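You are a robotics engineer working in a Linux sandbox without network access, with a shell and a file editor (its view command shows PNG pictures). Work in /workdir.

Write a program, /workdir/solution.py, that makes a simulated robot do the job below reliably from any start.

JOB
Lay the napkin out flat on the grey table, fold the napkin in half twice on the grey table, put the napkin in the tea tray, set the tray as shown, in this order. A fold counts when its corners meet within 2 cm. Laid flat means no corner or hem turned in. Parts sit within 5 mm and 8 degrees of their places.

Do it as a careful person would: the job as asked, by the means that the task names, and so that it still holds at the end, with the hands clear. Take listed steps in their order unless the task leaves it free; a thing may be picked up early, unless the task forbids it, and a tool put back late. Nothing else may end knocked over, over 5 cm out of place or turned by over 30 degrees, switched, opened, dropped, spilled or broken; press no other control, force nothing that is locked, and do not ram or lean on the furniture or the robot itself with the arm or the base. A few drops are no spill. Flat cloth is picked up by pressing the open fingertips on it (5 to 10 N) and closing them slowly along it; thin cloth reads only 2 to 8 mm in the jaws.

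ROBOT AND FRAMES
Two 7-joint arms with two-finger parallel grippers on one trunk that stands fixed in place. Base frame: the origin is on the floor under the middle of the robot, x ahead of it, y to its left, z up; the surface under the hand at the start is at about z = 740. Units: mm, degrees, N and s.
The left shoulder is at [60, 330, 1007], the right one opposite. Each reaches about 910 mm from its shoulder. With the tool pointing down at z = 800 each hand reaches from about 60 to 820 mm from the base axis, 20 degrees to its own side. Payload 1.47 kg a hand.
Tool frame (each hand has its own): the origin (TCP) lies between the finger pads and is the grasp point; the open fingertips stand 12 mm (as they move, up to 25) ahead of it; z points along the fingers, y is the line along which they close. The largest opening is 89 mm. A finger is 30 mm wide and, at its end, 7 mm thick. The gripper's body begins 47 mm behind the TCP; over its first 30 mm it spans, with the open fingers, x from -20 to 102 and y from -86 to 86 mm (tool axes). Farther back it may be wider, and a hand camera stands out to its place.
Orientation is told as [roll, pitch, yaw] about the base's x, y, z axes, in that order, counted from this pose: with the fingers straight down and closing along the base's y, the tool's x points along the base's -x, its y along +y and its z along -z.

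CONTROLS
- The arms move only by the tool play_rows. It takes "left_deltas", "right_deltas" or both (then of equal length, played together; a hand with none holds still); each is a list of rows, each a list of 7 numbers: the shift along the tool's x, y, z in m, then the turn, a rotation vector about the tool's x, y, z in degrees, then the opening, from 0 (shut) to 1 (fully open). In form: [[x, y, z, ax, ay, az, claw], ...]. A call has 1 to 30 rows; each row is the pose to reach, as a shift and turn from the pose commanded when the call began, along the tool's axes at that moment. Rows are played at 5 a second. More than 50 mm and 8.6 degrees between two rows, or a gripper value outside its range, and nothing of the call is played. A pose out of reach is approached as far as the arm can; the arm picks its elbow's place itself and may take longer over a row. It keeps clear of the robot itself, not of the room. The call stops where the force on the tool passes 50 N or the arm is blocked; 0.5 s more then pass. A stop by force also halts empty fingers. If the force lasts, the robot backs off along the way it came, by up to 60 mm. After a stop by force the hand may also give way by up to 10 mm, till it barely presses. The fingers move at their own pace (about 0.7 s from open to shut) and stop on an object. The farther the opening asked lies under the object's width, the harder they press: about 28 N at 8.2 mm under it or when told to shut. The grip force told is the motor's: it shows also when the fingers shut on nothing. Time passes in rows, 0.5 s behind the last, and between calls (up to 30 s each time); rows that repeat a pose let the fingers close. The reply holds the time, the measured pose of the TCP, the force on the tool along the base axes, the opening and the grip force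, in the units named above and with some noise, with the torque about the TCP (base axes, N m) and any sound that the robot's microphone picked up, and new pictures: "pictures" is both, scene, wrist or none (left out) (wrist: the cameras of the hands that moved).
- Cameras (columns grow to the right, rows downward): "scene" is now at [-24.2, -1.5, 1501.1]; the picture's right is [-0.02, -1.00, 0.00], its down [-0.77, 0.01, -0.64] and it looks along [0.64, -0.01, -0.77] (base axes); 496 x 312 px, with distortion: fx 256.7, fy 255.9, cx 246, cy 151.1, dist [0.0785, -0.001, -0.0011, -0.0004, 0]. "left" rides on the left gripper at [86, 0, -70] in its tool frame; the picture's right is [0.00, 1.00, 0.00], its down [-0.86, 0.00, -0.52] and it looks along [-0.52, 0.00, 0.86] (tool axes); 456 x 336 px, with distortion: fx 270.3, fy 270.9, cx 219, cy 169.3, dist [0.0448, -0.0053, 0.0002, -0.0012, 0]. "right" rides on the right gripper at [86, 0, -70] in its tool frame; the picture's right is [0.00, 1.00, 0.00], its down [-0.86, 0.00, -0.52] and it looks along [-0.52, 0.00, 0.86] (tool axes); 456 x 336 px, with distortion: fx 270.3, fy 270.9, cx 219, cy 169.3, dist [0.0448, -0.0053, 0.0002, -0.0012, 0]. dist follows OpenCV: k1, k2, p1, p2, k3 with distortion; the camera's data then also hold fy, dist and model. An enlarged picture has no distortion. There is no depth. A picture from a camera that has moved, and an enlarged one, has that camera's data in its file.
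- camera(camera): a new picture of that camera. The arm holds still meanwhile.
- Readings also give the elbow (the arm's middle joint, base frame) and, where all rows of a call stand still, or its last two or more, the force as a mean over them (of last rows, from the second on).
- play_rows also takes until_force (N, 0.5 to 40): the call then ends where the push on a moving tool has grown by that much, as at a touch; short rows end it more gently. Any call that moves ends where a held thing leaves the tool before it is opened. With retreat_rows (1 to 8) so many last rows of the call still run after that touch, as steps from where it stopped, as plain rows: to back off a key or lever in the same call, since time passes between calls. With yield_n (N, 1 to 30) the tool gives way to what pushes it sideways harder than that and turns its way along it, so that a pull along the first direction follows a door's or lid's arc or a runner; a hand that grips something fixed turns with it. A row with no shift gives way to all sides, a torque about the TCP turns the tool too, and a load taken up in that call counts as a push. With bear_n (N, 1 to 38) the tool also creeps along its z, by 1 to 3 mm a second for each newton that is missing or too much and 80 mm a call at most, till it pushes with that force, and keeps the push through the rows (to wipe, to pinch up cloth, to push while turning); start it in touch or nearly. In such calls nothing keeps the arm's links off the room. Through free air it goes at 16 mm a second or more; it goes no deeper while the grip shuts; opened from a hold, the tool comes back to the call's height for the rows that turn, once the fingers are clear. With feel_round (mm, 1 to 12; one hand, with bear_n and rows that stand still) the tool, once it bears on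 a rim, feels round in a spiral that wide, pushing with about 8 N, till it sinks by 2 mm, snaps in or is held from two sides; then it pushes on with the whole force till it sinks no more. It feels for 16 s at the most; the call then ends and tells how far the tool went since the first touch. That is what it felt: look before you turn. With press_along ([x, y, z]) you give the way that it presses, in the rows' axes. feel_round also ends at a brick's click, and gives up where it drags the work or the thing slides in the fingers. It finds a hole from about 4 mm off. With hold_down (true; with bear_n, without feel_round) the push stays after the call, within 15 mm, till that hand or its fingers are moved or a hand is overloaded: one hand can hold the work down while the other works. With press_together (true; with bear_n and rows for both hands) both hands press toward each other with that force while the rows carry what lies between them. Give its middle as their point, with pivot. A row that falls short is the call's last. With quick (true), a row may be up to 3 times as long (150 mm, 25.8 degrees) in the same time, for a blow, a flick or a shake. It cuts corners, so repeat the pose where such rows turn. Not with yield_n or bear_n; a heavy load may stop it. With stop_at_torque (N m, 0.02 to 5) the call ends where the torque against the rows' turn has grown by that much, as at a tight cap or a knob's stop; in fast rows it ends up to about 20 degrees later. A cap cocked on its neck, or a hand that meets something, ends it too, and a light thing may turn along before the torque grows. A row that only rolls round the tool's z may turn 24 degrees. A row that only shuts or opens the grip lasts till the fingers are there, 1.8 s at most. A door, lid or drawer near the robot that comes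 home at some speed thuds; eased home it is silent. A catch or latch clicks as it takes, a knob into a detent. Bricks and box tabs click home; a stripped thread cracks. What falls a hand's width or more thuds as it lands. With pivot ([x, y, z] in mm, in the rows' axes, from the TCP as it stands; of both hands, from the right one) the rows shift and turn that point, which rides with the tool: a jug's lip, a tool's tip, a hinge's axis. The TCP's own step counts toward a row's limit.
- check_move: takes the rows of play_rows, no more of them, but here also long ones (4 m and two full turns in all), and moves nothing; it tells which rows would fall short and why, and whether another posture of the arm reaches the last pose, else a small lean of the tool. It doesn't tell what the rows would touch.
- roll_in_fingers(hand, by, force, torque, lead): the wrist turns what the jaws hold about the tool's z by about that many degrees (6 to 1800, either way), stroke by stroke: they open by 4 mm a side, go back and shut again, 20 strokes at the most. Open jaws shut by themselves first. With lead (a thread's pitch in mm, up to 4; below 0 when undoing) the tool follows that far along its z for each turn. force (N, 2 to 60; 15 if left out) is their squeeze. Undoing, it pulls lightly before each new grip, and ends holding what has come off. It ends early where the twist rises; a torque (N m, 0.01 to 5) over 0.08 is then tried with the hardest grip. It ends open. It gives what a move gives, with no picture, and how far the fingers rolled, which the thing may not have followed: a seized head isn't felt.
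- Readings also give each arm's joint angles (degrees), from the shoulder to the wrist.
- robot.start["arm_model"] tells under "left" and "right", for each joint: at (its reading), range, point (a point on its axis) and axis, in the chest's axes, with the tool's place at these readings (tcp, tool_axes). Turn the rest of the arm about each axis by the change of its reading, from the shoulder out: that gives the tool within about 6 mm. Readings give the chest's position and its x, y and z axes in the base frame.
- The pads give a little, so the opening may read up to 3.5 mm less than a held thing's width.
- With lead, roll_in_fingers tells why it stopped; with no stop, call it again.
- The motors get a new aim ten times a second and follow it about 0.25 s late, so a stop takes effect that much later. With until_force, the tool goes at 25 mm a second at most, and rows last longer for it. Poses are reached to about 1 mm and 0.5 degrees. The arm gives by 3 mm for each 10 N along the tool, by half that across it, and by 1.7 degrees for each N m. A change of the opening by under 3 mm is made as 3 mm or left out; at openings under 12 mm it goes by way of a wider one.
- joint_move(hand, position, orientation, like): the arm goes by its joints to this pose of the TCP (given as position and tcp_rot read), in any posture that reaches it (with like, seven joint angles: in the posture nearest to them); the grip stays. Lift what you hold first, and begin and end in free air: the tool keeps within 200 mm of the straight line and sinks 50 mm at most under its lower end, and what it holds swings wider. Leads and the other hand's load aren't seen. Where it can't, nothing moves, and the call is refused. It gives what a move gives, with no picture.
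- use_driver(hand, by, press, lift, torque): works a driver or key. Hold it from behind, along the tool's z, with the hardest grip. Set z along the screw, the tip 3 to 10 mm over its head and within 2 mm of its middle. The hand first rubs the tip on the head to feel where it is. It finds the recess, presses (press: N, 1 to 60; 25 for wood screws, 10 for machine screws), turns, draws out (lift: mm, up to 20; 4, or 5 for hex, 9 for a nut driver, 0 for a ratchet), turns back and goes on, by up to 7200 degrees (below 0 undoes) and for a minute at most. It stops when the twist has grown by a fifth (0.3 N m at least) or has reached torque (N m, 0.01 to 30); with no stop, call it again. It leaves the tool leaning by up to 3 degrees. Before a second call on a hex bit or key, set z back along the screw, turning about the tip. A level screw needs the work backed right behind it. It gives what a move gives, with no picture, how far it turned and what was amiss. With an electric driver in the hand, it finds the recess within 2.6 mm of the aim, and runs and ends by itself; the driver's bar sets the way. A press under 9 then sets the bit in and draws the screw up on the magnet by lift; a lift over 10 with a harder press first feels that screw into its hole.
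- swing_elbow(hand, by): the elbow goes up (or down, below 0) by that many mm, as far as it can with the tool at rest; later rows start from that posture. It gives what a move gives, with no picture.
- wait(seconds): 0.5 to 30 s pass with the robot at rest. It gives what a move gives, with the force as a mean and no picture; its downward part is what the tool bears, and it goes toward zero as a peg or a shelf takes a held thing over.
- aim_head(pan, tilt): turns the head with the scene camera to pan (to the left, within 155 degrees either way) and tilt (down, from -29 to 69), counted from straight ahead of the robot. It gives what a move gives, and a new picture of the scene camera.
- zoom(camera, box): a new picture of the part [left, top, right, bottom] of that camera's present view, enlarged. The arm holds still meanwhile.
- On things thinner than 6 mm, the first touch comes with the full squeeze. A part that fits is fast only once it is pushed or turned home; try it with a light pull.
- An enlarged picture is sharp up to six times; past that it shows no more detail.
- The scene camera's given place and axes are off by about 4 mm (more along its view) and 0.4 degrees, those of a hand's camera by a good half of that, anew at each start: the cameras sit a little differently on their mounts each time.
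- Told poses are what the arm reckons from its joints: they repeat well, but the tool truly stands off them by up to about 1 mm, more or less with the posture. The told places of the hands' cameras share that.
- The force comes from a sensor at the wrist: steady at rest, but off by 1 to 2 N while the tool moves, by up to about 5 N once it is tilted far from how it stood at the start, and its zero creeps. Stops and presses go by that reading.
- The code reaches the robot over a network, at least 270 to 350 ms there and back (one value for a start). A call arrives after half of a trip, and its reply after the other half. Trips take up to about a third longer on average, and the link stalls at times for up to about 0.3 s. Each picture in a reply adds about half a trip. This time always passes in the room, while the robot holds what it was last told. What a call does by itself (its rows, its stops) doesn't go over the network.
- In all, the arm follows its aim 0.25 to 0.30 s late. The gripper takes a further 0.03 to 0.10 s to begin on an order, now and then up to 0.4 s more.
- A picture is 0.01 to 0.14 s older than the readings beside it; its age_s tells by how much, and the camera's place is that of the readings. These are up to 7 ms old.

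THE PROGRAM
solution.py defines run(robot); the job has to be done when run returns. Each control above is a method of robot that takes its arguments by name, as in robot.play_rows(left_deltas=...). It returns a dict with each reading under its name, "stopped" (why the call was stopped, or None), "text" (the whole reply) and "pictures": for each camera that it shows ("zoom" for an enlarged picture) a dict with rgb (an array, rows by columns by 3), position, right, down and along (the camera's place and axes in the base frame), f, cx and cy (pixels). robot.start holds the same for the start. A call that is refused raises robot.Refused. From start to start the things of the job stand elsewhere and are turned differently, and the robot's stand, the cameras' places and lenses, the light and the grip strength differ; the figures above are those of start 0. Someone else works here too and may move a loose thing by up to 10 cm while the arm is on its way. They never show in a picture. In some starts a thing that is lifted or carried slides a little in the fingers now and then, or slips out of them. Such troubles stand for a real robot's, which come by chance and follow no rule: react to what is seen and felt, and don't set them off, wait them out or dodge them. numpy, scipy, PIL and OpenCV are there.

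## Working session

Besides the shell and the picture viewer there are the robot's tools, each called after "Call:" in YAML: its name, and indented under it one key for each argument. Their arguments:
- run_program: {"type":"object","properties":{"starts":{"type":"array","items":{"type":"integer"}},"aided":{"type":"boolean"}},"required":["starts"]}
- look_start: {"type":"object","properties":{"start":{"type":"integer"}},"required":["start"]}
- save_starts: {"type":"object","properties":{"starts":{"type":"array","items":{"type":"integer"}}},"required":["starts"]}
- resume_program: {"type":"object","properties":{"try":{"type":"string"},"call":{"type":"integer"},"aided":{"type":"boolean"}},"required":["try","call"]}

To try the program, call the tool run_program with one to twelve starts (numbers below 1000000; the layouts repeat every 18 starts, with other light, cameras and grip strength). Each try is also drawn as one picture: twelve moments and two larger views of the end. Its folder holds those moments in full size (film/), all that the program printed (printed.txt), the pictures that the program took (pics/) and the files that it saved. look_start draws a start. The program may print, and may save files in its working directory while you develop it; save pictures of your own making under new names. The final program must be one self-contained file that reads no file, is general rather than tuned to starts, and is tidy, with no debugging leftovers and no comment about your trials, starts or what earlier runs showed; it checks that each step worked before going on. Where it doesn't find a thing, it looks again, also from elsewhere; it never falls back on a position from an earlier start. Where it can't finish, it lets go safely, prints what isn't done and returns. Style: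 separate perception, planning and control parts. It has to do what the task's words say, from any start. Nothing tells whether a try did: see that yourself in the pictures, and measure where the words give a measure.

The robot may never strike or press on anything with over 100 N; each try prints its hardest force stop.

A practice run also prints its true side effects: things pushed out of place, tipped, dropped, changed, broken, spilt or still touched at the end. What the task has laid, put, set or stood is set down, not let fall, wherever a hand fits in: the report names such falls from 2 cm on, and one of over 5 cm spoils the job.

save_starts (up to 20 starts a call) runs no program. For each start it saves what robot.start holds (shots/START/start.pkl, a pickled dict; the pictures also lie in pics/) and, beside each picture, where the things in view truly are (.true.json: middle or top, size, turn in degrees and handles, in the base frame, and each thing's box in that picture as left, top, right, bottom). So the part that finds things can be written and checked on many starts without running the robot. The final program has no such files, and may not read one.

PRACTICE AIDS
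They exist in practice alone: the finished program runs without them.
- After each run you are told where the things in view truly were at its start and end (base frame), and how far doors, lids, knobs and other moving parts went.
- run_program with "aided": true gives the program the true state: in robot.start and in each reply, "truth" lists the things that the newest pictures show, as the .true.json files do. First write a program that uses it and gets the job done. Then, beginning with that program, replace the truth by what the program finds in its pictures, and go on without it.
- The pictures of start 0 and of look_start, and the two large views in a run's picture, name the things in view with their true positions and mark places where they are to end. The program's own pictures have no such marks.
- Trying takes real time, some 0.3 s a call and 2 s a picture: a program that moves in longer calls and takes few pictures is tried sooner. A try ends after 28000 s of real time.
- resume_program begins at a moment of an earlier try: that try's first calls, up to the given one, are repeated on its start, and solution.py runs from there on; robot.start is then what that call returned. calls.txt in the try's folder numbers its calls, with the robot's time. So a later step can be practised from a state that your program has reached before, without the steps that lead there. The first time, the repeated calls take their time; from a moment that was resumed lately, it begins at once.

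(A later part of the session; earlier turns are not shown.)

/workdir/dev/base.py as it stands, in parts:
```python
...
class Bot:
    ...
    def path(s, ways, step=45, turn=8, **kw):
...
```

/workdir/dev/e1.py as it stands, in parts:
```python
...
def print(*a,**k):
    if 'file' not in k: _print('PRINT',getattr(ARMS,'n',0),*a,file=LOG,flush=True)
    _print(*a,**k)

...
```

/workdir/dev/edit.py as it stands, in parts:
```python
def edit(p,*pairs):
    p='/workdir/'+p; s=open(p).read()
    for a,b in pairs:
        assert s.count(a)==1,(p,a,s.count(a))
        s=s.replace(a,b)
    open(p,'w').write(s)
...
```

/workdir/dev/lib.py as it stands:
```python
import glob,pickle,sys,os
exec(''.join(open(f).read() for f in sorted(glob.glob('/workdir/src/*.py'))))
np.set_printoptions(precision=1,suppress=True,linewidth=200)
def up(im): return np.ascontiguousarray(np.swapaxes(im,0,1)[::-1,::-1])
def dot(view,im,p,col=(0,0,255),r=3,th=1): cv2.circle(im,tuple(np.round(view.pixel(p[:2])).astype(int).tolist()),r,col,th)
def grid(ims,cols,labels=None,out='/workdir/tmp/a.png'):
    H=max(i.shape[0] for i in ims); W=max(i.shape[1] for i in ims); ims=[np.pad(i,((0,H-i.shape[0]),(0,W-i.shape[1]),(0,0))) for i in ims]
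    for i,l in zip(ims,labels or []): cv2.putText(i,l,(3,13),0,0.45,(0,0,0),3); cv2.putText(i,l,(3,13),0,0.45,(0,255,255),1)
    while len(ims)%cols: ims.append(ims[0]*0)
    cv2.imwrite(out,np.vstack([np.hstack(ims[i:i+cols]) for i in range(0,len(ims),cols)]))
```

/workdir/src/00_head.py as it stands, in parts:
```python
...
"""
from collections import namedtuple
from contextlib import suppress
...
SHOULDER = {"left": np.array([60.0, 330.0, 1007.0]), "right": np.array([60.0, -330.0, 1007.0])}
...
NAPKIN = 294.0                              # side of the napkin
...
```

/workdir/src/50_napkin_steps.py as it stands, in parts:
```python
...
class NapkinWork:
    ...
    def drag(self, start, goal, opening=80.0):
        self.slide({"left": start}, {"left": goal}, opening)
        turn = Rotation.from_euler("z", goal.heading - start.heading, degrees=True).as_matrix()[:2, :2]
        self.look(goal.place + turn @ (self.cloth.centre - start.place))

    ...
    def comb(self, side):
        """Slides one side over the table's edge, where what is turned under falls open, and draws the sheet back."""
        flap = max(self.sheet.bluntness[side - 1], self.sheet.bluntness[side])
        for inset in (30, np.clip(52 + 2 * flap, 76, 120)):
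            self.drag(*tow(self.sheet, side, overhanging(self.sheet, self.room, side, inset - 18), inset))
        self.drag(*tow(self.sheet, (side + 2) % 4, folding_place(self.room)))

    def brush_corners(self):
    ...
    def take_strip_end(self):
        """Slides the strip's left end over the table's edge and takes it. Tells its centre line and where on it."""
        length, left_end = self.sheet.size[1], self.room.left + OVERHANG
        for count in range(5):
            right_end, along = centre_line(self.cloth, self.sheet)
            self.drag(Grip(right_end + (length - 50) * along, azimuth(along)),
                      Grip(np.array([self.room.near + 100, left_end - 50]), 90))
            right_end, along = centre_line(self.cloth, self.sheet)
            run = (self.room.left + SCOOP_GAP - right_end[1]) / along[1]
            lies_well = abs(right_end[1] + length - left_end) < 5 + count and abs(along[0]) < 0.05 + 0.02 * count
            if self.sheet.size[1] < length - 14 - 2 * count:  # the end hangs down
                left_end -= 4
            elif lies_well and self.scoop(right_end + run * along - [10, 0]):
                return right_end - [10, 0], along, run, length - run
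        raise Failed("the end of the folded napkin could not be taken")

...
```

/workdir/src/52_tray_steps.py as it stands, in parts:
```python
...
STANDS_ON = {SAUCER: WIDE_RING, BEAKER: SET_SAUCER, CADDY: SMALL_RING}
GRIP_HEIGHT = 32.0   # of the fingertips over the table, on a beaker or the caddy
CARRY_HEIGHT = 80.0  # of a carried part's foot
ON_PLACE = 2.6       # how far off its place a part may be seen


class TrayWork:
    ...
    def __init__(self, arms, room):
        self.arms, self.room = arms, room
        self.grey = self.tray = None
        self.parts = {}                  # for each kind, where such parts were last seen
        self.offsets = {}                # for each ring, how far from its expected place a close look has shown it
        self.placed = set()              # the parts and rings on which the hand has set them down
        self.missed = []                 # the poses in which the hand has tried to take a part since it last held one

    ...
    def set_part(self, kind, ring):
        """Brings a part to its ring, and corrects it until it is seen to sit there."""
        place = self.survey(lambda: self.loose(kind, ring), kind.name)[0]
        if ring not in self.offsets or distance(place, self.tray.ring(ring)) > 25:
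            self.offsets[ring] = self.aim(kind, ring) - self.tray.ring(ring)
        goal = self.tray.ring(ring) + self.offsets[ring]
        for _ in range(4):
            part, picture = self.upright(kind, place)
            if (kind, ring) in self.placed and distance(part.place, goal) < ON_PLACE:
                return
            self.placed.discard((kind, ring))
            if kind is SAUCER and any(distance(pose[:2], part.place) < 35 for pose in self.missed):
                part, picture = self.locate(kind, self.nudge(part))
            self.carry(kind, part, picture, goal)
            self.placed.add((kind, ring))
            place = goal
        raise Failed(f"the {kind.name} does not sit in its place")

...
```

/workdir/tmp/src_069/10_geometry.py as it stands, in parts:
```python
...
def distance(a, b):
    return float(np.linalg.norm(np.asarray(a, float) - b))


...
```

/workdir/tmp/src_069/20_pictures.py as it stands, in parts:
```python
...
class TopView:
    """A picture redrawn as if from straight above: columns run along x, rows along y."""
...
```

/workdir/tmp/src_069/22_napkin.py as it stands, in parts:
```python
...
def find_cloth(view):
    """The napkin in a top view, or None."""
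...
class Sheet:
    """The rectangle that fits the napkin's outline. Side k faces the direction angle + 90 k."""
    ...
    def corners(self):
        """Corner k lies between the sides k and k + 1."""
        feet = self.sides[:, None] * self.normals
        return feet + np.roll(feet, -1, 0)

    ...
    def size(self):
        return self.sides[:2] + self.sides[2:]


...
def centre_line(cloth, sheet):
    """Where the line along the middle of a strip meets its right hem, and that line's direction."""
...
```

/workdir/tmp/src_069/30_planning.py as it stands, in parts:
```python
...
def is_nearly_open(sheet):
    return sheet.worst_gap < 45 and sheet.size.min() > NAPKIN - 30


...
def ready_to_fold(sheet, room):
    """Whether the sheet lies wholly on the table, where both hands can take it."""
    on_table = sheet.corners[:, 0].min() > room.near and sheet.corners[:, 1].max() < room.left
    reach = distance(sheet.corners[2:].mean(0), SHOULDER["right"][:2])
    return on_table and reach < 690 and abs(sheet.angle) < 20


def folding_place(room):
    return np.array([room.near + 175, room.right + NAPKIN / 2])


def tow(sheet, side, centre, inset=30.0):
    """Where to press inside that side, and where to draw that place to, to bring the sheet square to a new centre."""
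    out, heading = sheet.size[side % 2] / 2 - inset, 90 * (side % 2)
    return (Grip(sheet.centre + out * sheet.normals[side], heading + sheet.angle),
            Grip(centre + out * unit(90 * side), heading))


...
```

Call:
run_program:
  starts: [266,267,268,269,270,271,272,273,274,275,276,278]

```text
start 266: the program ran to its end; ended at 572 s after 268 calls; force stops 0; side effects: none; picture: runs/076_start266/film.png
truly, at the start (base frame, mm): napkin middle [465.0, 275.0, 757.0], its own corners [[435.0, 300.0, 741.0], [527.0, 342.0, 748.0], [579.0, 199.0, 741.0], [416.0, 203.0, 741.0]], 36% lying open; grey table top [650.0, -185.0, 740.0], turned 90.0 degrees; tea tray top [601.0, -446.0, 745.0], turned -92.0 degrees; tea tray middle [603.0, -396.0, 749.0], turned -92.0 degrees; red saucer middle [402.0, -94.0, 747.0], turned -62.0 degrees; green tea beaker middle [392.0, -368.0, 774.0], turned -90.0 degrees; red saucer middle [392.0, -296.0, 756.0], turned -90.0 degrees; green tea beaker middle [392.0, -436.0, 774.0], turned -90.0 degrees; copper tea caddy middle [393.0, -591.0, 770.0], turned 34.0 degrees; cup board middle [392.0, -360.0, 744.0], turned -90.0 degrees
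truly, at the end (base frame, mm): napkin middle [602.0, -436.0, 747.0], its own corners [[668.0, -510.0, 746.0], [668.0, -505.0, 746.0], [674.0, -504.0, 748.0], [673.0, -509.0, 747.0]], 26% lying open; grey table top [650.0, -185.0, 740.0], turned 90.0 degrees; tea tray top [601.0, -446.0, 745.0], turned -92.0 degrees; tea tray middle [603.0, -396.0, 749.0], turned -92.0 degrees; red saucer middle [534.0, -286.0, 752.0], turned -100.0 degrees; green tea beaker middle [678.0, -289.0, 779.0], turned -95.0 degrees; red saucer middle [680.0, -290.0, 752.0], turned 4.0 degrees; green tea beaker middle [532.0, -287.0, 779.0], turned -74.0 degrees; copper tea caddy middle [605.0, -288.0, 775.0], turned 71.0 degrees; cup board middle [392.0, -360.0, 744.0], turned -90.0 degrees
Trying again: the beaker is not in the fingers.
Done: the napkin lies folded in the tray, and the tray is set.

start 267: the program ran to its end; ended at 582 s after 253 calls; force stops 0; side effects: none; picture: runs/076_start267/film.png
truly, at the start (base frame, mm): napkin middle [566.0, 354.0, 758.0], its own corners [[534.0, 374.0, 741.0], [585.0, 439.0, 748.0], [691.0, 336.0, 741.0], [519.0, 277.0, 741.0]], 33% lying open; grey table top [650.0, -85.0, 740.0], turned 90.0 degrees; tea tray top [598.0, -349.0, 745.0], turned -88.0 degrees; tea tray middle [596.0, -299.0, 749.0], turned -88.0 degrees; red saucer middle [406.0, -66.0, 752.0], turned 90.0 degrees; green tea beaker middle [408.0, -279.0, 774.0], turned -156.0 degrees; red saucer middle [396.0, -193.0, 756.0], turned -91.0 degrees; green tea beaker middle [416.0, -488.0, 765.0], turned 171.0 degrees; copper tea caddy middle [408.0, -416.0, 779.0], turned 85.0 degrees; cup board middle [395.0, -257.0, 744.0], turned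 -91.0 degrees; tea tray leaflet middle [853.0, -17.0, 873.0], turned -94.0 degrees
truly, at the end (base frame, mm): napkin middle [594.0, -339.0, 748.0], its own corners [[664.0, -408.0, 746.0], [665.0, -407.0, 746.0], [671.0, -403.0, 752.0], [663.0, -409.0, 747.0]], 27% lying open; grey table top [650.0, -85.0, 740.0], turned 90.0 degrees; tea tray top [598.0, -349.0, 745.0], turned -88.0 degrees; tea tray middle [596.0, -299.0, 749.0], turned -88.0 degrees; red saucer middle [519.0, -193.0, 752.0], turned 4.0 degrees; green tea beaker middle [663.0, -188.0, 779.0], turned -162.0 degrees; red saucer middle [664.0, -188.0, 752.0], turned -170.0 degrees; green tea beaker middle [520.0, -193.0, 779.0], turned -134.0 degrees; copper tea caddy middle [591.0, -190.0, 775.0], turned 101.0 degrees; cup board middle [395.0, -257.0, 744.0], turned -91.0 degrees
Done: the napkin lies folded in the tray, and the tray is set.

start 268: the program ran to its end; ended at 649 s after 304 calls; force stops 0; side effects: none; picture: runs/076_start268/film.png
truly, at the start (base frame, mm): napkin middle [506.0, 260.0, 761.0], its own corners [[473.0, 281.0, 744.0], [554.0, 330.0, 760.0], [616.0, 214.0, 742.0], [450.0, 187.0, 741.0]], 30% lying open; grey table top [650.0, -185.0, 740.0], turned 90.0 degrees; tea tray top [605.0, -416.0, 745.0], turned -86.0 degrees; tea tray middle [601.0, -366.0, 749.0], turned -86.0 degrees; red saucer middle [462.0, -110.0, 747.0], turned 64.0 degrees; green tea beaker middle [392.0, -368.0, 774.0], turned -90.0 degrees; red saucer middle [392.0, -296.0, 756.0], turned -90.0 degrees; green tea beaker middle [392.0, -436.0, 774.0], turned -90.0 degrees; copper tea caddy middle [418.0, -591.0, 762.0], turned -7.0 degrees; cup board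 middle [392.0, -360.0, 744.0], turned -90.0 degrees; tea tray leaflet middle [848.0, -85.0, 873.0], turned -88.0 degrees
truly, at the end (base frame, mm): napkin middle [603.0, -410.0, 748.0], its own corners [[677.0, -478.0, 746.0], [677.0, -472.0, 746.0], [681.0, -471.0, 752.0], [678.0, -476.0, 746.0]], 27% lying open; grey table top [650.0, -185.0, 740.0], turned 90.0 degrees; tea tray top [605.0, -416.0, 745.0], turned -86.0 degrees; tea tray middle [601.0, -366.0, 749.0], turned -86.0 degrees; red saucer middle [667.0, -253.0, 752.0], turned 47.0 degrees; green tea beaker middle [668.0, -252.0, 779.0], turned 160.0 degrees; red saucer middle [521.0, -265.0, 752.0], turned -171.0 degrees; green tea beaker middle [519.0, -265.0, 779.0], turned -69.0 degrees; copper tea caddy middle [593.0, -259.0, 775.0], turned -41.0 degrees; cup board middle [394.0, -360.0, 744.0], turned -91.0 degrees
Trying again: what was held has slipped out.
Done: the napkin lies folded in the tray, and the tray is set.

start 269: the program ran to its end; ended at 572 s after 256 calls; force stops 0; side effects: none; picture: runs/076_start269/film.png
truly, at the start (base frame, mm): napkin middle [499.0, 337.0, 754.0], its own corners [[441.0, 355.0, 741.0], [552.0, 410.0, 742.0], [627.0, 275.0, 741.0], [452.0, 267.0, 749.0]], 38% lying open; grey table top [600.0, -135.0, 740.0], turned 90.0 degrees; tea tray top [562.0, -386.0, 745.0], turned -89.0 degrees; tea tray middle [562.0, -336.0, 749.0], turned -89.0 degrees; red saucer middle [348.0, -123.0, 753.0], turned -103.0 degrees; green tea beaker middle [342.0, -318.0, 774.0], turned -90.0 degrees; red saucer middle [342.0, -246.0, 756.0], turned -90.0 degrees; green tea beaker middle [342.0, -386.0, 774.0], turned -90.0 degrees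; copper tea caddy middle [367.0, -539.0, 762.0], turned 5.0 degrees; cup board middle [342.0, -310.0, 744.0], turned -90.0 degrees; tea tray leaflet middle [813.0, -79.0, 873.0], turned -86.0 degrees
truly, at the end (base frame, mm): napkin middle [557.0, -383.0, 747.0], its own corners [[627.0, -456.0, 747.0], [624.0, -448.0, 746.0], [630.0, -452.0, 748.0], [628.0, -455.0, 747.0]], 27% lying open; grey table top [600.0, -135.0, 740.0], turned 90.0 degrees; tea tray top [562.0, -386.0, 745.0], turned -89.0 degrees; tea tray middle [562.0, -336.0, 749.0], turned -89.0 degrees; red saucer middle [487.0, -228.0, 752.0], turned 172.0 degrees; green tea beaker middle [636.0, -227.0, 779.0], turned -161.0 degrees; red saucer middle [634.0, -227.0, 752.0], turned -176.0 degrees; green tea beaker middle [487.0, -229.0, 779.0], turned -68.0 degrees; copper tea caddy middle [560.0, -228.0, 775.0], turned 11.0 degrees; cup board middle [341.0, -310.0, 744.0], turned -89.0 degrees
Done: the napkin lies folded in the tray, and the tray is set.

start 270: the program ran to its end; ended at 602 s after 272 calls; force stops 0; side effects: none; picture: runs/076_start270/film.png
truly, at the start (base frame, mm): napkin middle [649.0, 396.0, 759.0], its own corners [[604.0, 395.0, 742.0], [635.0, 484.0, 752.0], [712.0, 349.0, 785.0], [630.0, 299.0, 741.0]], 28% lying open; grey table top [750.0, -35.0, 740.0], turned 90.0 degrees; tea tray top [669.0, -277.0, 745.0], turned -94.0 degrees; tea tray middle [672.0, -228.0, 749.0], turned -94.0 degrees; red saucer middle [492.0, -37.0, 756.0], turned -118.0 degrees; green tea beaker middle [492.0, -218.0, 774.0], turned -90.0 degrees; red saucer middle [492.0, -146.0, 756.0], turned -90.0 degrees; green tea beaker middle [492.0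, -286.0, 774.0], turned -90.0 degrees; copper tea caddy middle [492.0, -354.0, 779.0], turned -90.0 degrees; cup board middle [492.0, -210.0, 744.0], turned -90.0 degrees
truly, at the end (base frame, mm): napkin middle [669.0, -268.0, 747.0], its own corners [[736.0, -343.0, 747.0], [735.0, -337.0, 746.0], [738.0, -339.0, 748.0], [737.0, -344.0, 748.0]], 27% lying open; grey table top [750.0, -35.0, 740.0], turned 90.0 degrees; tea tray top [669.0, -277.0, 745.0], turned -94.0 degrees; tea tray middle [672.0, -228.0, 749.0], turned -94.0 degrees; red saucer middle [606.0, -117.0, 752.0], turned 153.0 degrees; green tea beaker middle [751.0, -126.0, 779.0], turned -158.0 degrees; green tea beaker middle [606.0, -118.0, 779.0], turned -107.0 degrees; copper tea caddy middle [678.0, -121.0, 775.0], turned -90.0 degrees; cup board middle [493.0, -210.0, 744.0], turned -90.0 degrees
truly, parts that move: green mailer left front ear turns from 90 (shut) to 0 (open) degrees: -0 at the start, -0 to -0 on the way, -0 at the end
Trying again: the beaker is not in the fingers.
Done: the napkin lies folded in the tray, and the tray is set.

start 271: the program ran to its end; ended at 655 s after 283 calls; force stops 0; side effects: none; picture: runs/076_start271/film.png
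truly, at the start (base frame, mm): napkin middle [562.0, 254.0, 758.0], its own corners [[488.0, 256.0, 741.0], [553.0, 337.0, 747.0], [694.0, 296.0, 741.0], [535.0, 155.0, 741.0]], 33% lying open; grey table top [700.0, -185.0, 740.0], turned 90.0 degrees; tea tray top [642.0, -423.0, 745.0], turned -92.0 degrees; tea tray middle [644.0, -373.0, 749.0], turned -92.0 degrees; red saucer middle [444.0, -207.0, 756.0], turned -89.0 degrees; green tea beaker middle [446.0, -354.0, 774.0], turned -89.0 degrees; red saucer middle [445.0, -282.0, 756.0], turned -89.0 degrees; green tea beaker middle [447.0, -422.0, 774.0], turned -89.0 degrees; copper tea caddy middle [456.0, -545.0, 774.0], turned 178.0 degrees; cup board middle [446.0, -346.0, 744.0], turned -89.0 degrees
truly, at the end (base frame, mm): napkin middle [633.0, -412.0, 747.0], its own corners [[695.0, -493.0, 746.0], [701.0, -480.0, 746.0], [699.0, -484.0, 748.0], [697.0, -493.0, 746.0]], 27% lying open; grey table top [700.0, -185.0, 740.0], turned 90.0 degrees; tea tray top [642.0, -423.0, 745.0], turned -92.0 degrees; tea tray middle [644.0, -373.0, 749.0], turned -92.0 degrees; red saucer middle [576.0, -263.0, 752.0], turned -179.0 degrees; green tea beaker middle [721.0, -268.0, 779.0], turned -29.0 degrees; red saucer middle [721.0, -268.0, 752.0], turned -178.0 degrees; green tea beaker middle [576.0, -264.0, 779.0], turned -69.0 degrees; copper tea caddy middle [649.0, -266.0, 775.0], turned -101.0 degrees; cup board middle [449.0, -347.0, 744.0], turned -90.0 degrees
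Done: the napkin lies folded in the tray, and the tray is set.

start 272: the program ran to its end; ended at 612 s after 268 calls; force stops 0; side effects: none; picture: runs/076_start272/film.png
truly, at the start (base frame, mm): napkin middle [491.0, 306.0, 759.0], its own corners [[437.0, 329.0, 741.0], [508.0, 400.0, 746.0], [609.0, 294.0, 745.0], [447.0, 232.0, 743.0]], 34% lying open; grey table top [650.0, -185.0, 740.0], turned 90.0 degrees; tea tray top [599.0, -429.0, 745.0], turned -93.0 degrees; tea tray middle [602.0, -379.0, 749.0], turned -93.0 degrees; red saucer middle [407.0, -182.0, 755.0], turned -28.0 degrees; green tea beaker middle [392.0, -368.0, 774.0], turned -90.0 degrees; red saucer middle [392.0, -296.0, 756.0], turned -90.0 degrees; green tea beaker middle [401.0, -592.0, 765.0], turned -126.0 degrees; copper tea caddy middle [392.0, -504.0, 779.0], turned -90.0 degrees; cup board middle [392.0, -360.0, 744.0], turned -90.0 degrees; tea tray leaflet middle [844.0, -131.0, 873.0], turned -89.0 degrees
truly, at the end (base frame, mm): napkin middle [594.0, -415.0, 747.0], its own corners [[661.0, -490.0, 750.0], [660.0, -485.0, 746.0], [663.0, -483.0, 756.0], [660.0, -488.0, 755.0]], 27% lying open; grey table top [650.0, -185.0, 740.0], turned 90.0 degrees; tea tray top [599.0, -429.0, 745.0], turned -93.0 degrees; tea tray middle [602.0, -379.0, 749.0], turned -93.0 degrees; red saucer middle [679.0, -275.0, 752.0], turned -101.0 degrees; green tea beaker middle [679.0, -276.0, 779.0], turned -65.0 degrees; red saucer middle [535.0, -268.0, 752.0], turned -177.0 degrees; green tea beaker middle [534.0, -266.0, 779.0], turned -91.0 degrees; copper tea caddy middle [607.0, -272.0, 775.0], turned -64.0 degrees; cup board middle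 [388.0, -360.0, 744.0], turned -89.0 degrees
Done: the napkin lies folded in the tray, and the tray is set.

start 273: the program ran to its end; ended at 651 s after 311 calls; force stops 0; side effects: none; picture: runs/076_start273/film.png
truly, at the start (base frame, mm): napkin middle [423.0, 373.0, 759.0], its own corners [[384.0, 388.0, 741.0], [456.0, 447.0, 746.0], [547.0, 358.0, 755.0], [359.0, 281.0, 741.0]], 33% lying open; grey table top [600.0, -85.0, 740.0], turned 90.0 degrees; tea tray top [528.0, -315.0, 745.0], turned -90.0 degrees; tea tray middle [528.0, -265.0, 749.0], turned -90.0 degrees; red saucer middle [530.0, -32.0, 747.0], turned -64.0 degrees; green tea beaker middle [342.0, -268.0, 774.0], turned -90.0 degrees; red saucer middle [342.0, -196.0, 756.0], turned -90.0 degrees; green tea beaker middle [360.0, -370.0, 774.0], turned 72.0 degrees; copper tea caddy middle [386.0, -475.0, 770.0], turned 126.0 degrees; cup board middle [342.0, -260.0, 744.0], turned -90.0 degrees
truly, at the end (base frame, mm): napkin middle [524.0, -300.0, 748.0], its own corners [[591.0, -376.0, 747.0], [594.0, -360.0, 746.0], [592.0, -370.0, 748.0], [594.0, -375.0, 747.0]], 27% lying open; grey table top [600.0, -85.0, 740.0], turned 90.0 degrees; tea tray top [528.0, -313.0, 745.0], turned -90.0 degrees; tea tray middle [528.0, -263.0, 749.0], turned -90.0 degrees; red saucer middle [600.0, -154.0, 752.0], turned -98.0 degrees; green tea beaker middle [600.0, -154.0, 779.0], turned -63.0 degrees; red saucer middle [454.0, -154.0, 752.0], turned -176.0 degrees; green tea beaker middle [452.0, -153.0, 779.0], turned 39.0 degrees; copper tea caddy middle [527.0, -156.0, 775.0], turned 153.0 degrees; cup board middle [342.0, -260.0, 744.0], turned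 -90.0 degrees
Trying again: the caddy does not sit in its place.
Done: the napkin lies folded in the tray, and the tray is set.

start 274: the program ran to its end; ended at 640 s after 289 calls; force stops 0; side effects: none; picture: runs/076_start274/film.png
truly, at the start (base frame, mm): napkin middle [588.0, 355.0, 759.0], its own corners [[508.0, 356.0, 741.0], [582.0, 435.0, 751.0], [721.0, 398.0, 741.0], [540.0, 274.0, 742.0]], 32% lying open; grey table top [700.0, -85.0, 740.0], turned 90.0 degrees; tea tray top [625.0, -358.0, 745.0], turned -88.0 degrees; tea tray middle [624.0, -308.0, 749.0], turned -88.0 degrees; red saucer middle [458.0, -86.0, 756.0], turned -73.0 degrees; green tea beaker middle [442.0, -268.0, 774.0], turned -90.0 degrees; red saucer middle [442.0, -196.0, 756.0], turned -90.0 degrees; green tea beaker middle [442.0, -336.0, 774.0], turned -90.0 degrees; copper tea caddy middle [442.0, -404.0, 779.0], turned -90.0 degrees; cup board middle [442.0, -260.0, 744.0], turned -90.0 degrees
truly, at the end (base frame, mm): napkin middle [619.0, -347.0, 747.0], its own corners [[689.0, -419.0, 746.0], [691.0, -407.0, 746.0], [688.0, -418.0, 748.0], [689.0, -421.0, 747.0]], 27% lying open; grey table top [700.0, -85.0, 740.0], turned 90.0 degrees; tea tray top [625.0, -358.0, 745.0], turned -88.0 degrees; tea tray middle [624.0, -308.0, 749.0], turned -88.0 degrees; red saucer middle [547.0, -202.0, 752.0], turned -133.0 degrees; green tea beaker middle [693.0, -196.0, 779.0], turned -121.0 degrees; red saucer middle [692.0, -198.0, 752.0], turned -178.0 degrees; green tea beaker middle [546.0, -201.0, 779.0], turned -26.0 degrees; copper tea caddy middle [621.0, -199.0, 775.0], turned -76.0 degrees; cup board middle [438.0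, -260.0, 744.0], turned -89.0 degrees
Trying again: the beaker is not in the fingers.
Done: the napkin lies folded in the tray, and the tray is set.

start 275: the program ran to its end; ended at 482 s after 228 calls; force stops 0; side effects: none; picture: runs/076_start275/film.png
truly, at the start (base frame, mm): napkin middle [630.0, 164.0, 759.0], its own corners [[588.0, 214.0, 750.0], [688.0, 228.0, 746.0], [744.0, 110.0, 741.0], [573.0, 102.0, 743.0]], 33% lying open; grey table top [750.0, -235.0, 740.0], turned 90.0 degrees; tea tray top [684.0, -476.0, 745.0], turned -91.0 degrees; tea tray middle [684.0, -426.0, 749.0], turned -91.0 degrees; red saucer middle [502.0, -143.0, 747.0], turned -31.0 degrees; green tea beaker middle [492.0, -418.0, 774.0], turned -90.0 degrees; red saucer middle [492.0, -346.0, 756.0], turned -90.0 degrees; green tea beaker middle [503.0, -503.0, 774.0], turned -147.0 degrees; copper tea caddy middle [510.0, -636.0, 770.0], turned 136.0 degrees; cup board middle [492.0, -410.0, 744.0], turned -90.0 degrees
truly, at the end (base frame, mm): napkin middle [680.0, -460.0, 747.0], its own corners [[753.0, -530.0, 749.0], [754.0, -516.0, 746.0], [753.0, -524.0, 750.0], [748.0, -533.0, 750.0]], 26% lying open; grey table top [750.0, -235.0, 740.0], turned 90.0 degrees; tea tray top [684.0, -476.0, 745.0], turned -91.0 degrees; tea tray middle [684.0, -426.0, 749.0], turned -91.0 degrees; red saucer middle [613.0, -317.0, 752.0], turned -55.0 degrees; green tea beaker middle [758.0, -320.0, 779.0], turned -52.0 degrees; red saucer middle [758.0, -319.0, 752.0], turned 2.0 degrees; green tea beaker middle [612.0, -318.0, 779.0], turned -128.0 degrees; copper tea caddy middle [687.0, -318.0, 775.0], turned 170.0 degrees; cup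 board middle [492.0, -410.0, 744.0], turned -90.0 degrees
Done: the napkin lies folded in the tray, and the tray is set.

start 276: the program ran to its end; ended at 612 s after 266 calls; force stops 0; side effects: none; picture: runs/076_start276/film.png
truly, at the start (base frame, mm): napkin middle [536.0, 261.0, 757.0], its own corners [[479.0, 323.0, 750.0], [558.0, 343.0, 752.0], [664.0, 244.0, 741.0], [463.0, 182.0, 741.0]], 34% lying open; grey table top [650.0, -185.0, 740.0], turned 90.0 degrees; tea tray top [582.0, -462.0, 745.0], turned -85.0 degrees; tea tray middle [578.0, -412.0, 749.0], turned -85.0 degrees; red saucer middle [392.0, -220.0, 756.0], turned -90.0 degrees; green tea beaker middle [392.0, -368.0, 774.0], turned -90.0 degrees; red saucer middle [392.0, -296.0, 756.0], turned -90.0 degrees; green tea beaker middle [392.0, -436.0, 774.0], turned -90.0 degrees; copper tea caddy middle [395.0, -589.0, 770.0], turned 39.0 degrees; cup board middle [392.0, -360.0, 744.0], turned -90.0 degrees
truly, at the end (base frame, mm): napkin middle [575.0, -451.0, 747.0], its own corners [[647.0, -519.0, 747.0], [650.0, -509.0, 746.0], [654.0, -511.0, 749.0], [654.0, -518.0, 749.0]], 27% lying open; grey table top [650.0, -185.0, 740.0], turned 90.0 degrees; tea tray top [582.0, -462.0, 745.0], turned -85.0 degrees; tea tray middle [578.0, -412.0, 749.0], turned -85.0 degrees; red saucer middle [494.0, -312.0, 752.0], turned -171.0 degrees; green tea beaker middle [641.0, -300.0, 779.0], turned -169.0 degrees; red saucer middle [640.0, -299.0, 752.0], turned -170.0 degrees; green tea beaker middle [496.0, -312.0, 779.0], turned -68.0 degrees; copper tea caddy middle [569.0, -306.0, 775.0], turned 82.0 degrees; cup board middle [393.0, -360.0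, 744.0], turned -90.0 degrees
Done: the napkin lies folded in the tray, and the tray is set.

start 278: the program ran to its end; ended at 1719 s after 776 calls; force stops 0; side effects: none; picture: runs/076_start278/film.png
truly, at the start (base frame, mm): napkin middle [606.0, 389.0, 758.0], its own corners [[557.0, 414.0, 741.0], [623.0, 482.0, 755.0], [736.0, 383.0, 741.0], [553.0, 331.0, 741.0]], 33% lying open; grey table top [800.0, -85.0, 740.0], turned 90.0 degrees; tea tray top [740.0, -330.0, 745.0], turned -95.0 degrees; tea tray middle [744.0, -280.0, 749.0], turned -95.0 degrees; red saucer middle [606.0, -27.0, 747.0], turned 66.0 degrees; green tea beaker middle [542.0, -281.0, 774.0], turned -89.0 degrees; red saucer middle [542.0, -209.0, 756.0], turned -89.0 degrees; green tea beaker middle [543.0, -349.0, 774.0], turned -89.0 degrees; copper tea caddy middle [557.0, -503.0, 762.0], turned -177.0 degrees; cup board middle [542.0, -273.0, 744.0], turned -89.0 degrees
truly, at the end (base frame, mm): napkin middle [740.0, -316.0, 748.0], its own corners [[806.0, -401.0, 749.0], [808.0, -393.0, 746.0], [816.0, -367.0, 753.0], [815.0, -368.0, 746.0]], 28% lying open; grey table top [800.0, -85.0, 740.0], turned 90.0 degrees; tea tray top [740.0, -330.0, 745.0], turned -95.0 degrees; tea tray middle [744.0, -280.0, 749.0], turned -95.0 degrees; green tea beaker middle [827.0, -179.0, 779.0], turned -160.0 degrees; red saucer middle [681.0, -166.0, 752.0], turned 170.0 degrees; green tea beaker middle [680.0, -165.0, 779.0], turned -92.0 degrees; copper tea caddy middle [753.0, -174.0, 775.0], turned -139.0 degrees; cup board middle [543.0, -273.0, 744.0], turned -90.0 degrees
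truly, parts that move: green mailer left front ear turns from 90 (shut) to 0 (open) degrees: -0 at the start, -0 to -0 on the way, -0 at the end
Done: the napkin lies folded in the tray, and the tray is set.
```

```bash
cd /workdir && cp solution.py tmp/solution_076.py; ls runs/076_start278 runs/076_start278/pics | head -14 | tr '\n' ' '; ls runs/076_start278/pics/*left.png | wc -l; cat > dev/raw.py <<'E'
# raw.py RUN_startK cam cols scale first count : the program's own pictures
exec(open('/workdir/dev/lib.py').read())
d,cam,cols,sc,a,n=sys.argv[1],sys.argv[2],int(sys.argv[3]),float(sys.argv[4]),int(sys.argv[5]),int(sys.argv[6]); ims=[];labs=[]
for f in sorted(glob.glob(f'/workdir/runs/{d}/pics/*_{cam}.png'))[a:][:n]:
    ims.append(cv2.resize(cv2.imread(f)[10:260,70:390],None,fx=sc,fy=sc,interpolation=cv2.INTER_AREA)); labs.append(os.path.basename(f)[:3])
grid(ims,cols,labs)
E
python3 dev/raw.py 076_start278 left 10 0.45 1 100
```

```text
runs/076_start278: calls.txt film film.png pics printed.txt solution.py  runs/076_start278/pics: 000_left.json 000_left.png 000_right.json 000_right.png 000_scene.json 109
```

View /workdir/tmp/a.png

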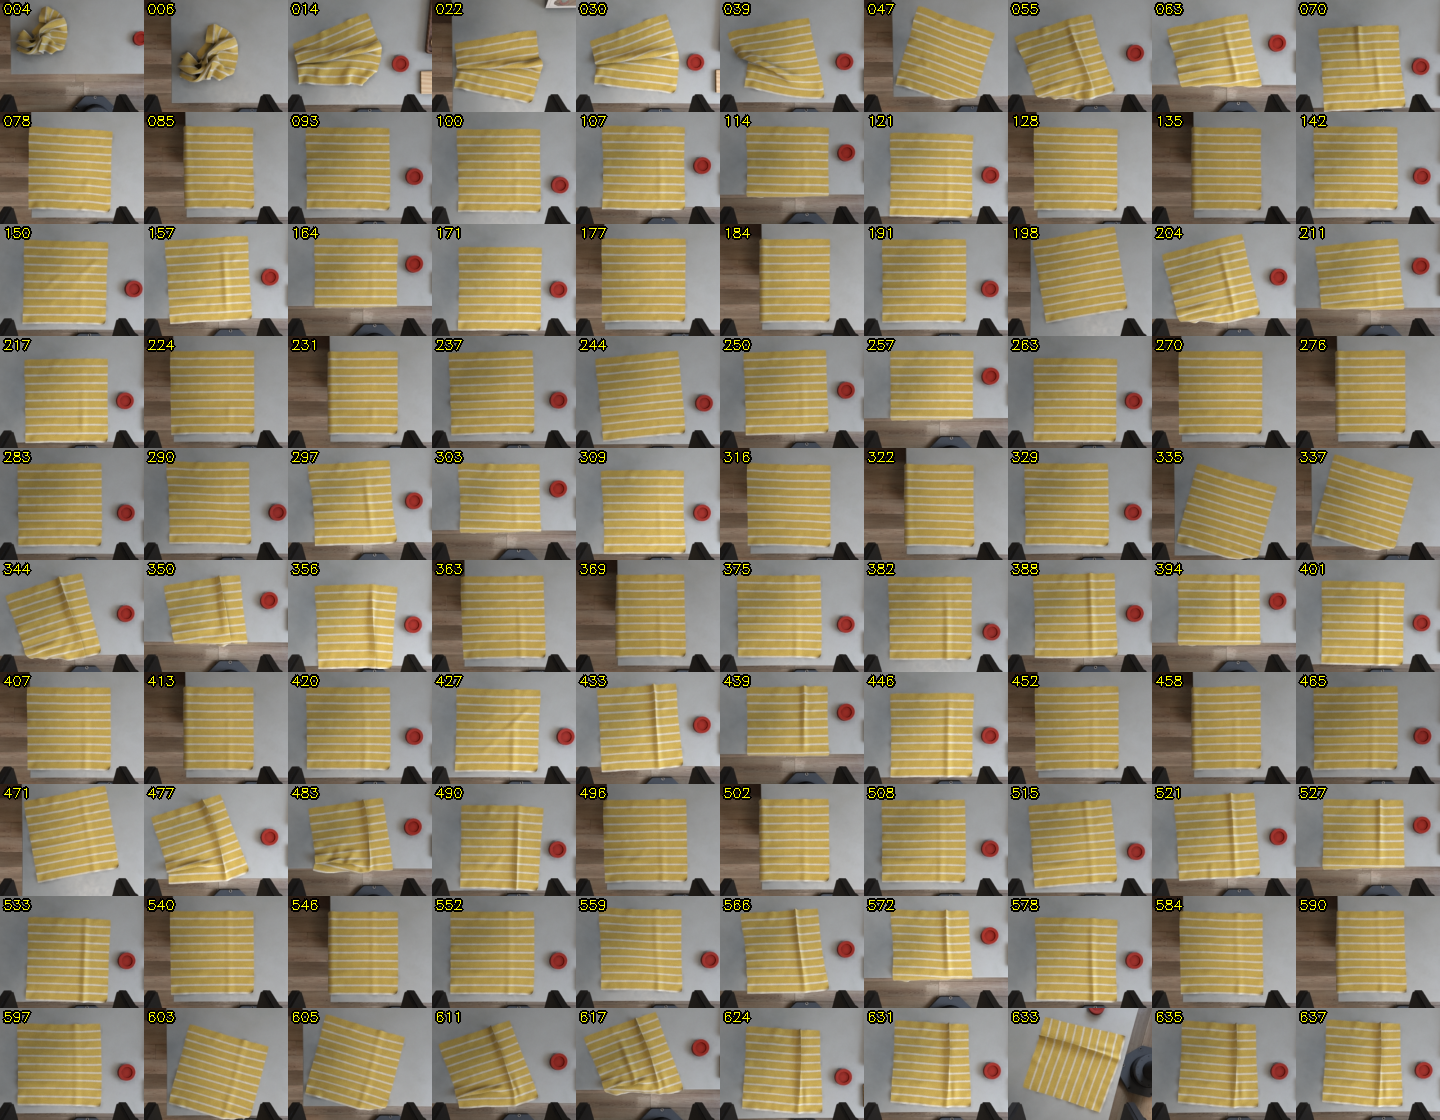

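```bash
cd /workdir && cat >> dev/lib.py <<'E'
def load_pic(f):
    import json
    j=json.load(open(f[:-4]+'.json')); p={k:(np.array(v) if isinstance(v,list) else v) for k,v in j.items()}; p['rgb']=np.ascontiguousarray(cv2.imread(f)[...,::-1]); return p
E
cat > tmp/t.py <<'E'
exec(open('/workdir/dev/lib.py').read())
ims=[];labs=[]
for n in (39,47,55,63,70,78,85,93,100,114,121,142,150,198,290,631):
    p=load_pic(f'runs/076_start278/pics/{n:03d}_left.png'); c=find_cloth(TopView(p,p['position'],420,fingers=True)); S=Sheet(c)
    print(n,S.size,round(S.worst_gap,1),np.round(S.bluntness,1),round(distance(S.corners[2:].mean(0),SHOULDER['right'][:2])),S.corners[2])
    v=TopView(p,S.corners[2]+[15,15],45,0.5); ims.append(up(v.rgb[...,::-1])); labs.append(str(n))
grid(ims,8,labs)
E
python3 tmp/t.py
```

```text
39 [291.8 292.4] 88.4 [-0.6 75.8 -1.3  3.4] 691 [480.2  41.9]
47 [285.2 288.6] 32.0 [ 1.6  0.4 10.8  3.4] 719 [416.  237.7]
55 [296.7 275.1] 58.9 [ 2.2 39.5  1.4  4. ] 693 [469.9  45.5]
63 [256.9 282.9] 35.5 [ 2.7 26.9 -4.4  3.3] 653 [461.1  31.7]
70 [299.4 284.4] 8.0 [ 3.2 -0.6  1.4  3. ] 664 [460.4  32.4]
78 [291.4 296.4] 6.8 [2.1 0.5 1.5 3.8] 799 [482.2 236.6]
85 [291.6 247.6] 5.8 [-0.   1.4  1.1  3.7] 837 [490.3 278.4]
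93 [292.1 297.9] 5.7 [2.9 0.1 2.2 3.5] 694 [488.3  59.5]
100 [296.9 294.1] 4.1 [3.5 0.  2.1 3.5] 704 [509.1  41.1]
114 [256.1 291. ] 5.3 [2.9 1.  2.8 3.2] 635 [451.1  35.6]
121 [299.3 292.3] 4.8 [3.7 0.8 1.9 2.6] 656 [454.3  39.1]
142 [294.2 297.9] 4.8 [3.3 0.2 3.  3.8] 695 [488.7  59.7]
150 [295.7 296.5] 3.9 [ 3.5 -0.5  3.2  2.7] 691 [477.6  70.6]
198 [295.8 297.8] 4.1 [3.6 0.4 2.7 3.5] 834 [563.9 167.1]
290 [291.5 288.4] 6.3 [1.5 0.8 1.1 2.9] 706 [495.5  69.7]
631 [298.5 272.1] 10.6 [2.2 3.3 2.  4.2] 683 [476.1  58.5]
```

View /workdir/tmp/a.png

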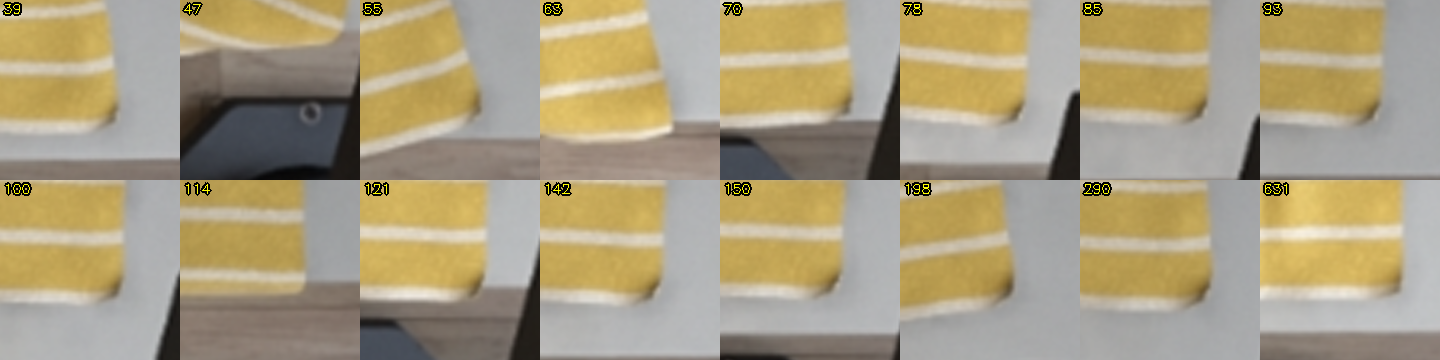

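```bash
cd /workdir && cat > tmp/ed.py <<'E'
exec(open('/workdir/dev/edit.py').read())
edit('src/30_planning.py',
("""    return np.array([room.near + 175, room.right + NAPKIN / 2])
""","""    \"\"\"Where the flat sheet's middle is to lie: on a far table, close to the near edge.\"\"\"
    return np.array([np.clip(620, room.near + 163, room.near + 175), room.right + NAPKIN / 2])
"""))
edit('src/50_napkin_steps.py',
("""        self.drag(*tow(self.sheet, (side + 2) % 4, folding_place(self.room)))
""","""        home = folding_place(self.room)
        self.drag(*tow(self.sheet, (side + 2) % 4, home))
        for _ in range(2):
            if is_nearly_open(self.sheet) and not ready_to_fold(self.sheet, self.room):
                self.drag(*tow(self.sheet, np.argmax(self.sheet.normals @ (home - self.sheet.centre)), home))
"""),
("""            right_end, along = centre_line(self.cloth, self.sheet)
            run = (self.room.left""","""            right_end, along = centre_line(self.cloth, self.sheet)
            length = max(length, self.sheet.size[1])
            run = (self.room.left"""))
edit('src/00_head.py',("from collections import namedtuple","from collections import Counter, namedtuple"))
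edit('src/52_tray_steps.py',
("""GRIP_HEIGHT = 32.0   # of the fingertips over the table, on a beaker or the caddy
CARRY_HEIGHT = 80.0  # of a carried part's foot
ON_PLACE = 2.6       # how far off its place a part may be seen
""","""GRIP_HEIGHT = 32.0               # of the fingertips over the table, on a beaker or the caddy
CARRY_HEIGHT = 80.0              # of a carried part's foot
ON_PLACE = (0.0, 2.6, 3.1, 3.6)  # how far off its place a part may be seen, by how often it has been set down there
"""),
("""        self.placed = set()              # the parts and rings on which the hand has set them down
""","""        self.placings = Counter()        # for each part and ring, how often in a row the hand has set it down there
"""),
("""            if (kind, ring) in self.placed and distance(part.place, goal) < ON_PLACE:
                return
            self.placed.discard((kind, ring))
""","""            if distance(part.place, goal) < ON_PLACE[self.placings[kind, ring]]:
                return
            placings = self.placings.pop((kind, ring), 0)
"""),
("""            self.placed.add((kind, ring))
""","""            self.placings[kind, ring] = min(placings + 1, len(ON_PLACE) - 1)
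"""))
E
python3 tmp/ed.py; bash dev/final.sh; cp dev/e_all.py dev/e1.py; bash dev/mk.sh; grep -h "^sheet" runs/073_start260/log.txt | head -22 | cut -c1-60 | tr '\n' ';'
```

```text
1729 solution.py
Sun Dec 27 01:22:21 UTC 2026
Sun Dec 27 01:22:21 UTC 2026
sheet [633.1 376.3] [215.6 202.8] -13.1 70.5 44.0 True 1;sheet [633.6 186.4] [219.1 297.9] 21.7 60.4 34.9 True 0;sheet [704.8 345.2] [256.4 293.9] 8.6 80.9 51.7 True 0;sheet [609.5 168.2] [271.5 292.8] 14.7 92.4 62.0 True 0;sheet [609.8 213.7] [291.8 289.6] 10.6 89.0 75.1 True 0;sheet [597.2 326. ] [285.4 287.7] -18.2 31.1 17.3 True 2;sheet [571.7 215.7] [293.2 263.1] 15.3 41.0 27.8 True 2;sheet [567.2 190.4] [229.8 267.2] 5.6 16.1 6.3 True 2;sheet [599.4 174.9] [295.2 271.5] 2.0 12.5 3.8 True 2;sheet [634.8 376.6] [289.1 294. ] 1.0 6.1 3.7 True 2;sheet [637.8 397.5] [289.  243.5] 0.0 5.5 4.2 True 2;sheet [634.6 206.2] [290.8 296. ] -0.1 5.9 3.6 True 2;sheet [658.7 184.6] [294.6 292.2] 0.4 3.6 2.8 True 2;sheet [598.5 178.3] [297.8 288.8] 0.6 5.3 3.8 True 2;sheet [574.2 178. ] [248.4 289.7] 0.3 4.7 4.3 True 2;sheet [609.1 175.6] [297.7 290.1] 0.3 5.2 3.2 True 2;sheet [635.  375.7] [293.1 296.9] -0.1 4.8 3.5 True 2;sheet [635.3 396.5] [292.8 245.9] 0.3 4.3 3.6 True 2;sheet [634.5 204.5] [293.1 296.2] 0.5 3.8 3.5 True 2;sheet [629.2 212. ] [289.3 291.8] 0.3 7.5 2.9 True 2;sheet [596.9 189.2] [295.6 289.9] 3.3 5.3 2.8 True 2;sheet [573.  176.4] [248.6 290.4] -0.5 8.7 4.8 True 2;
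```

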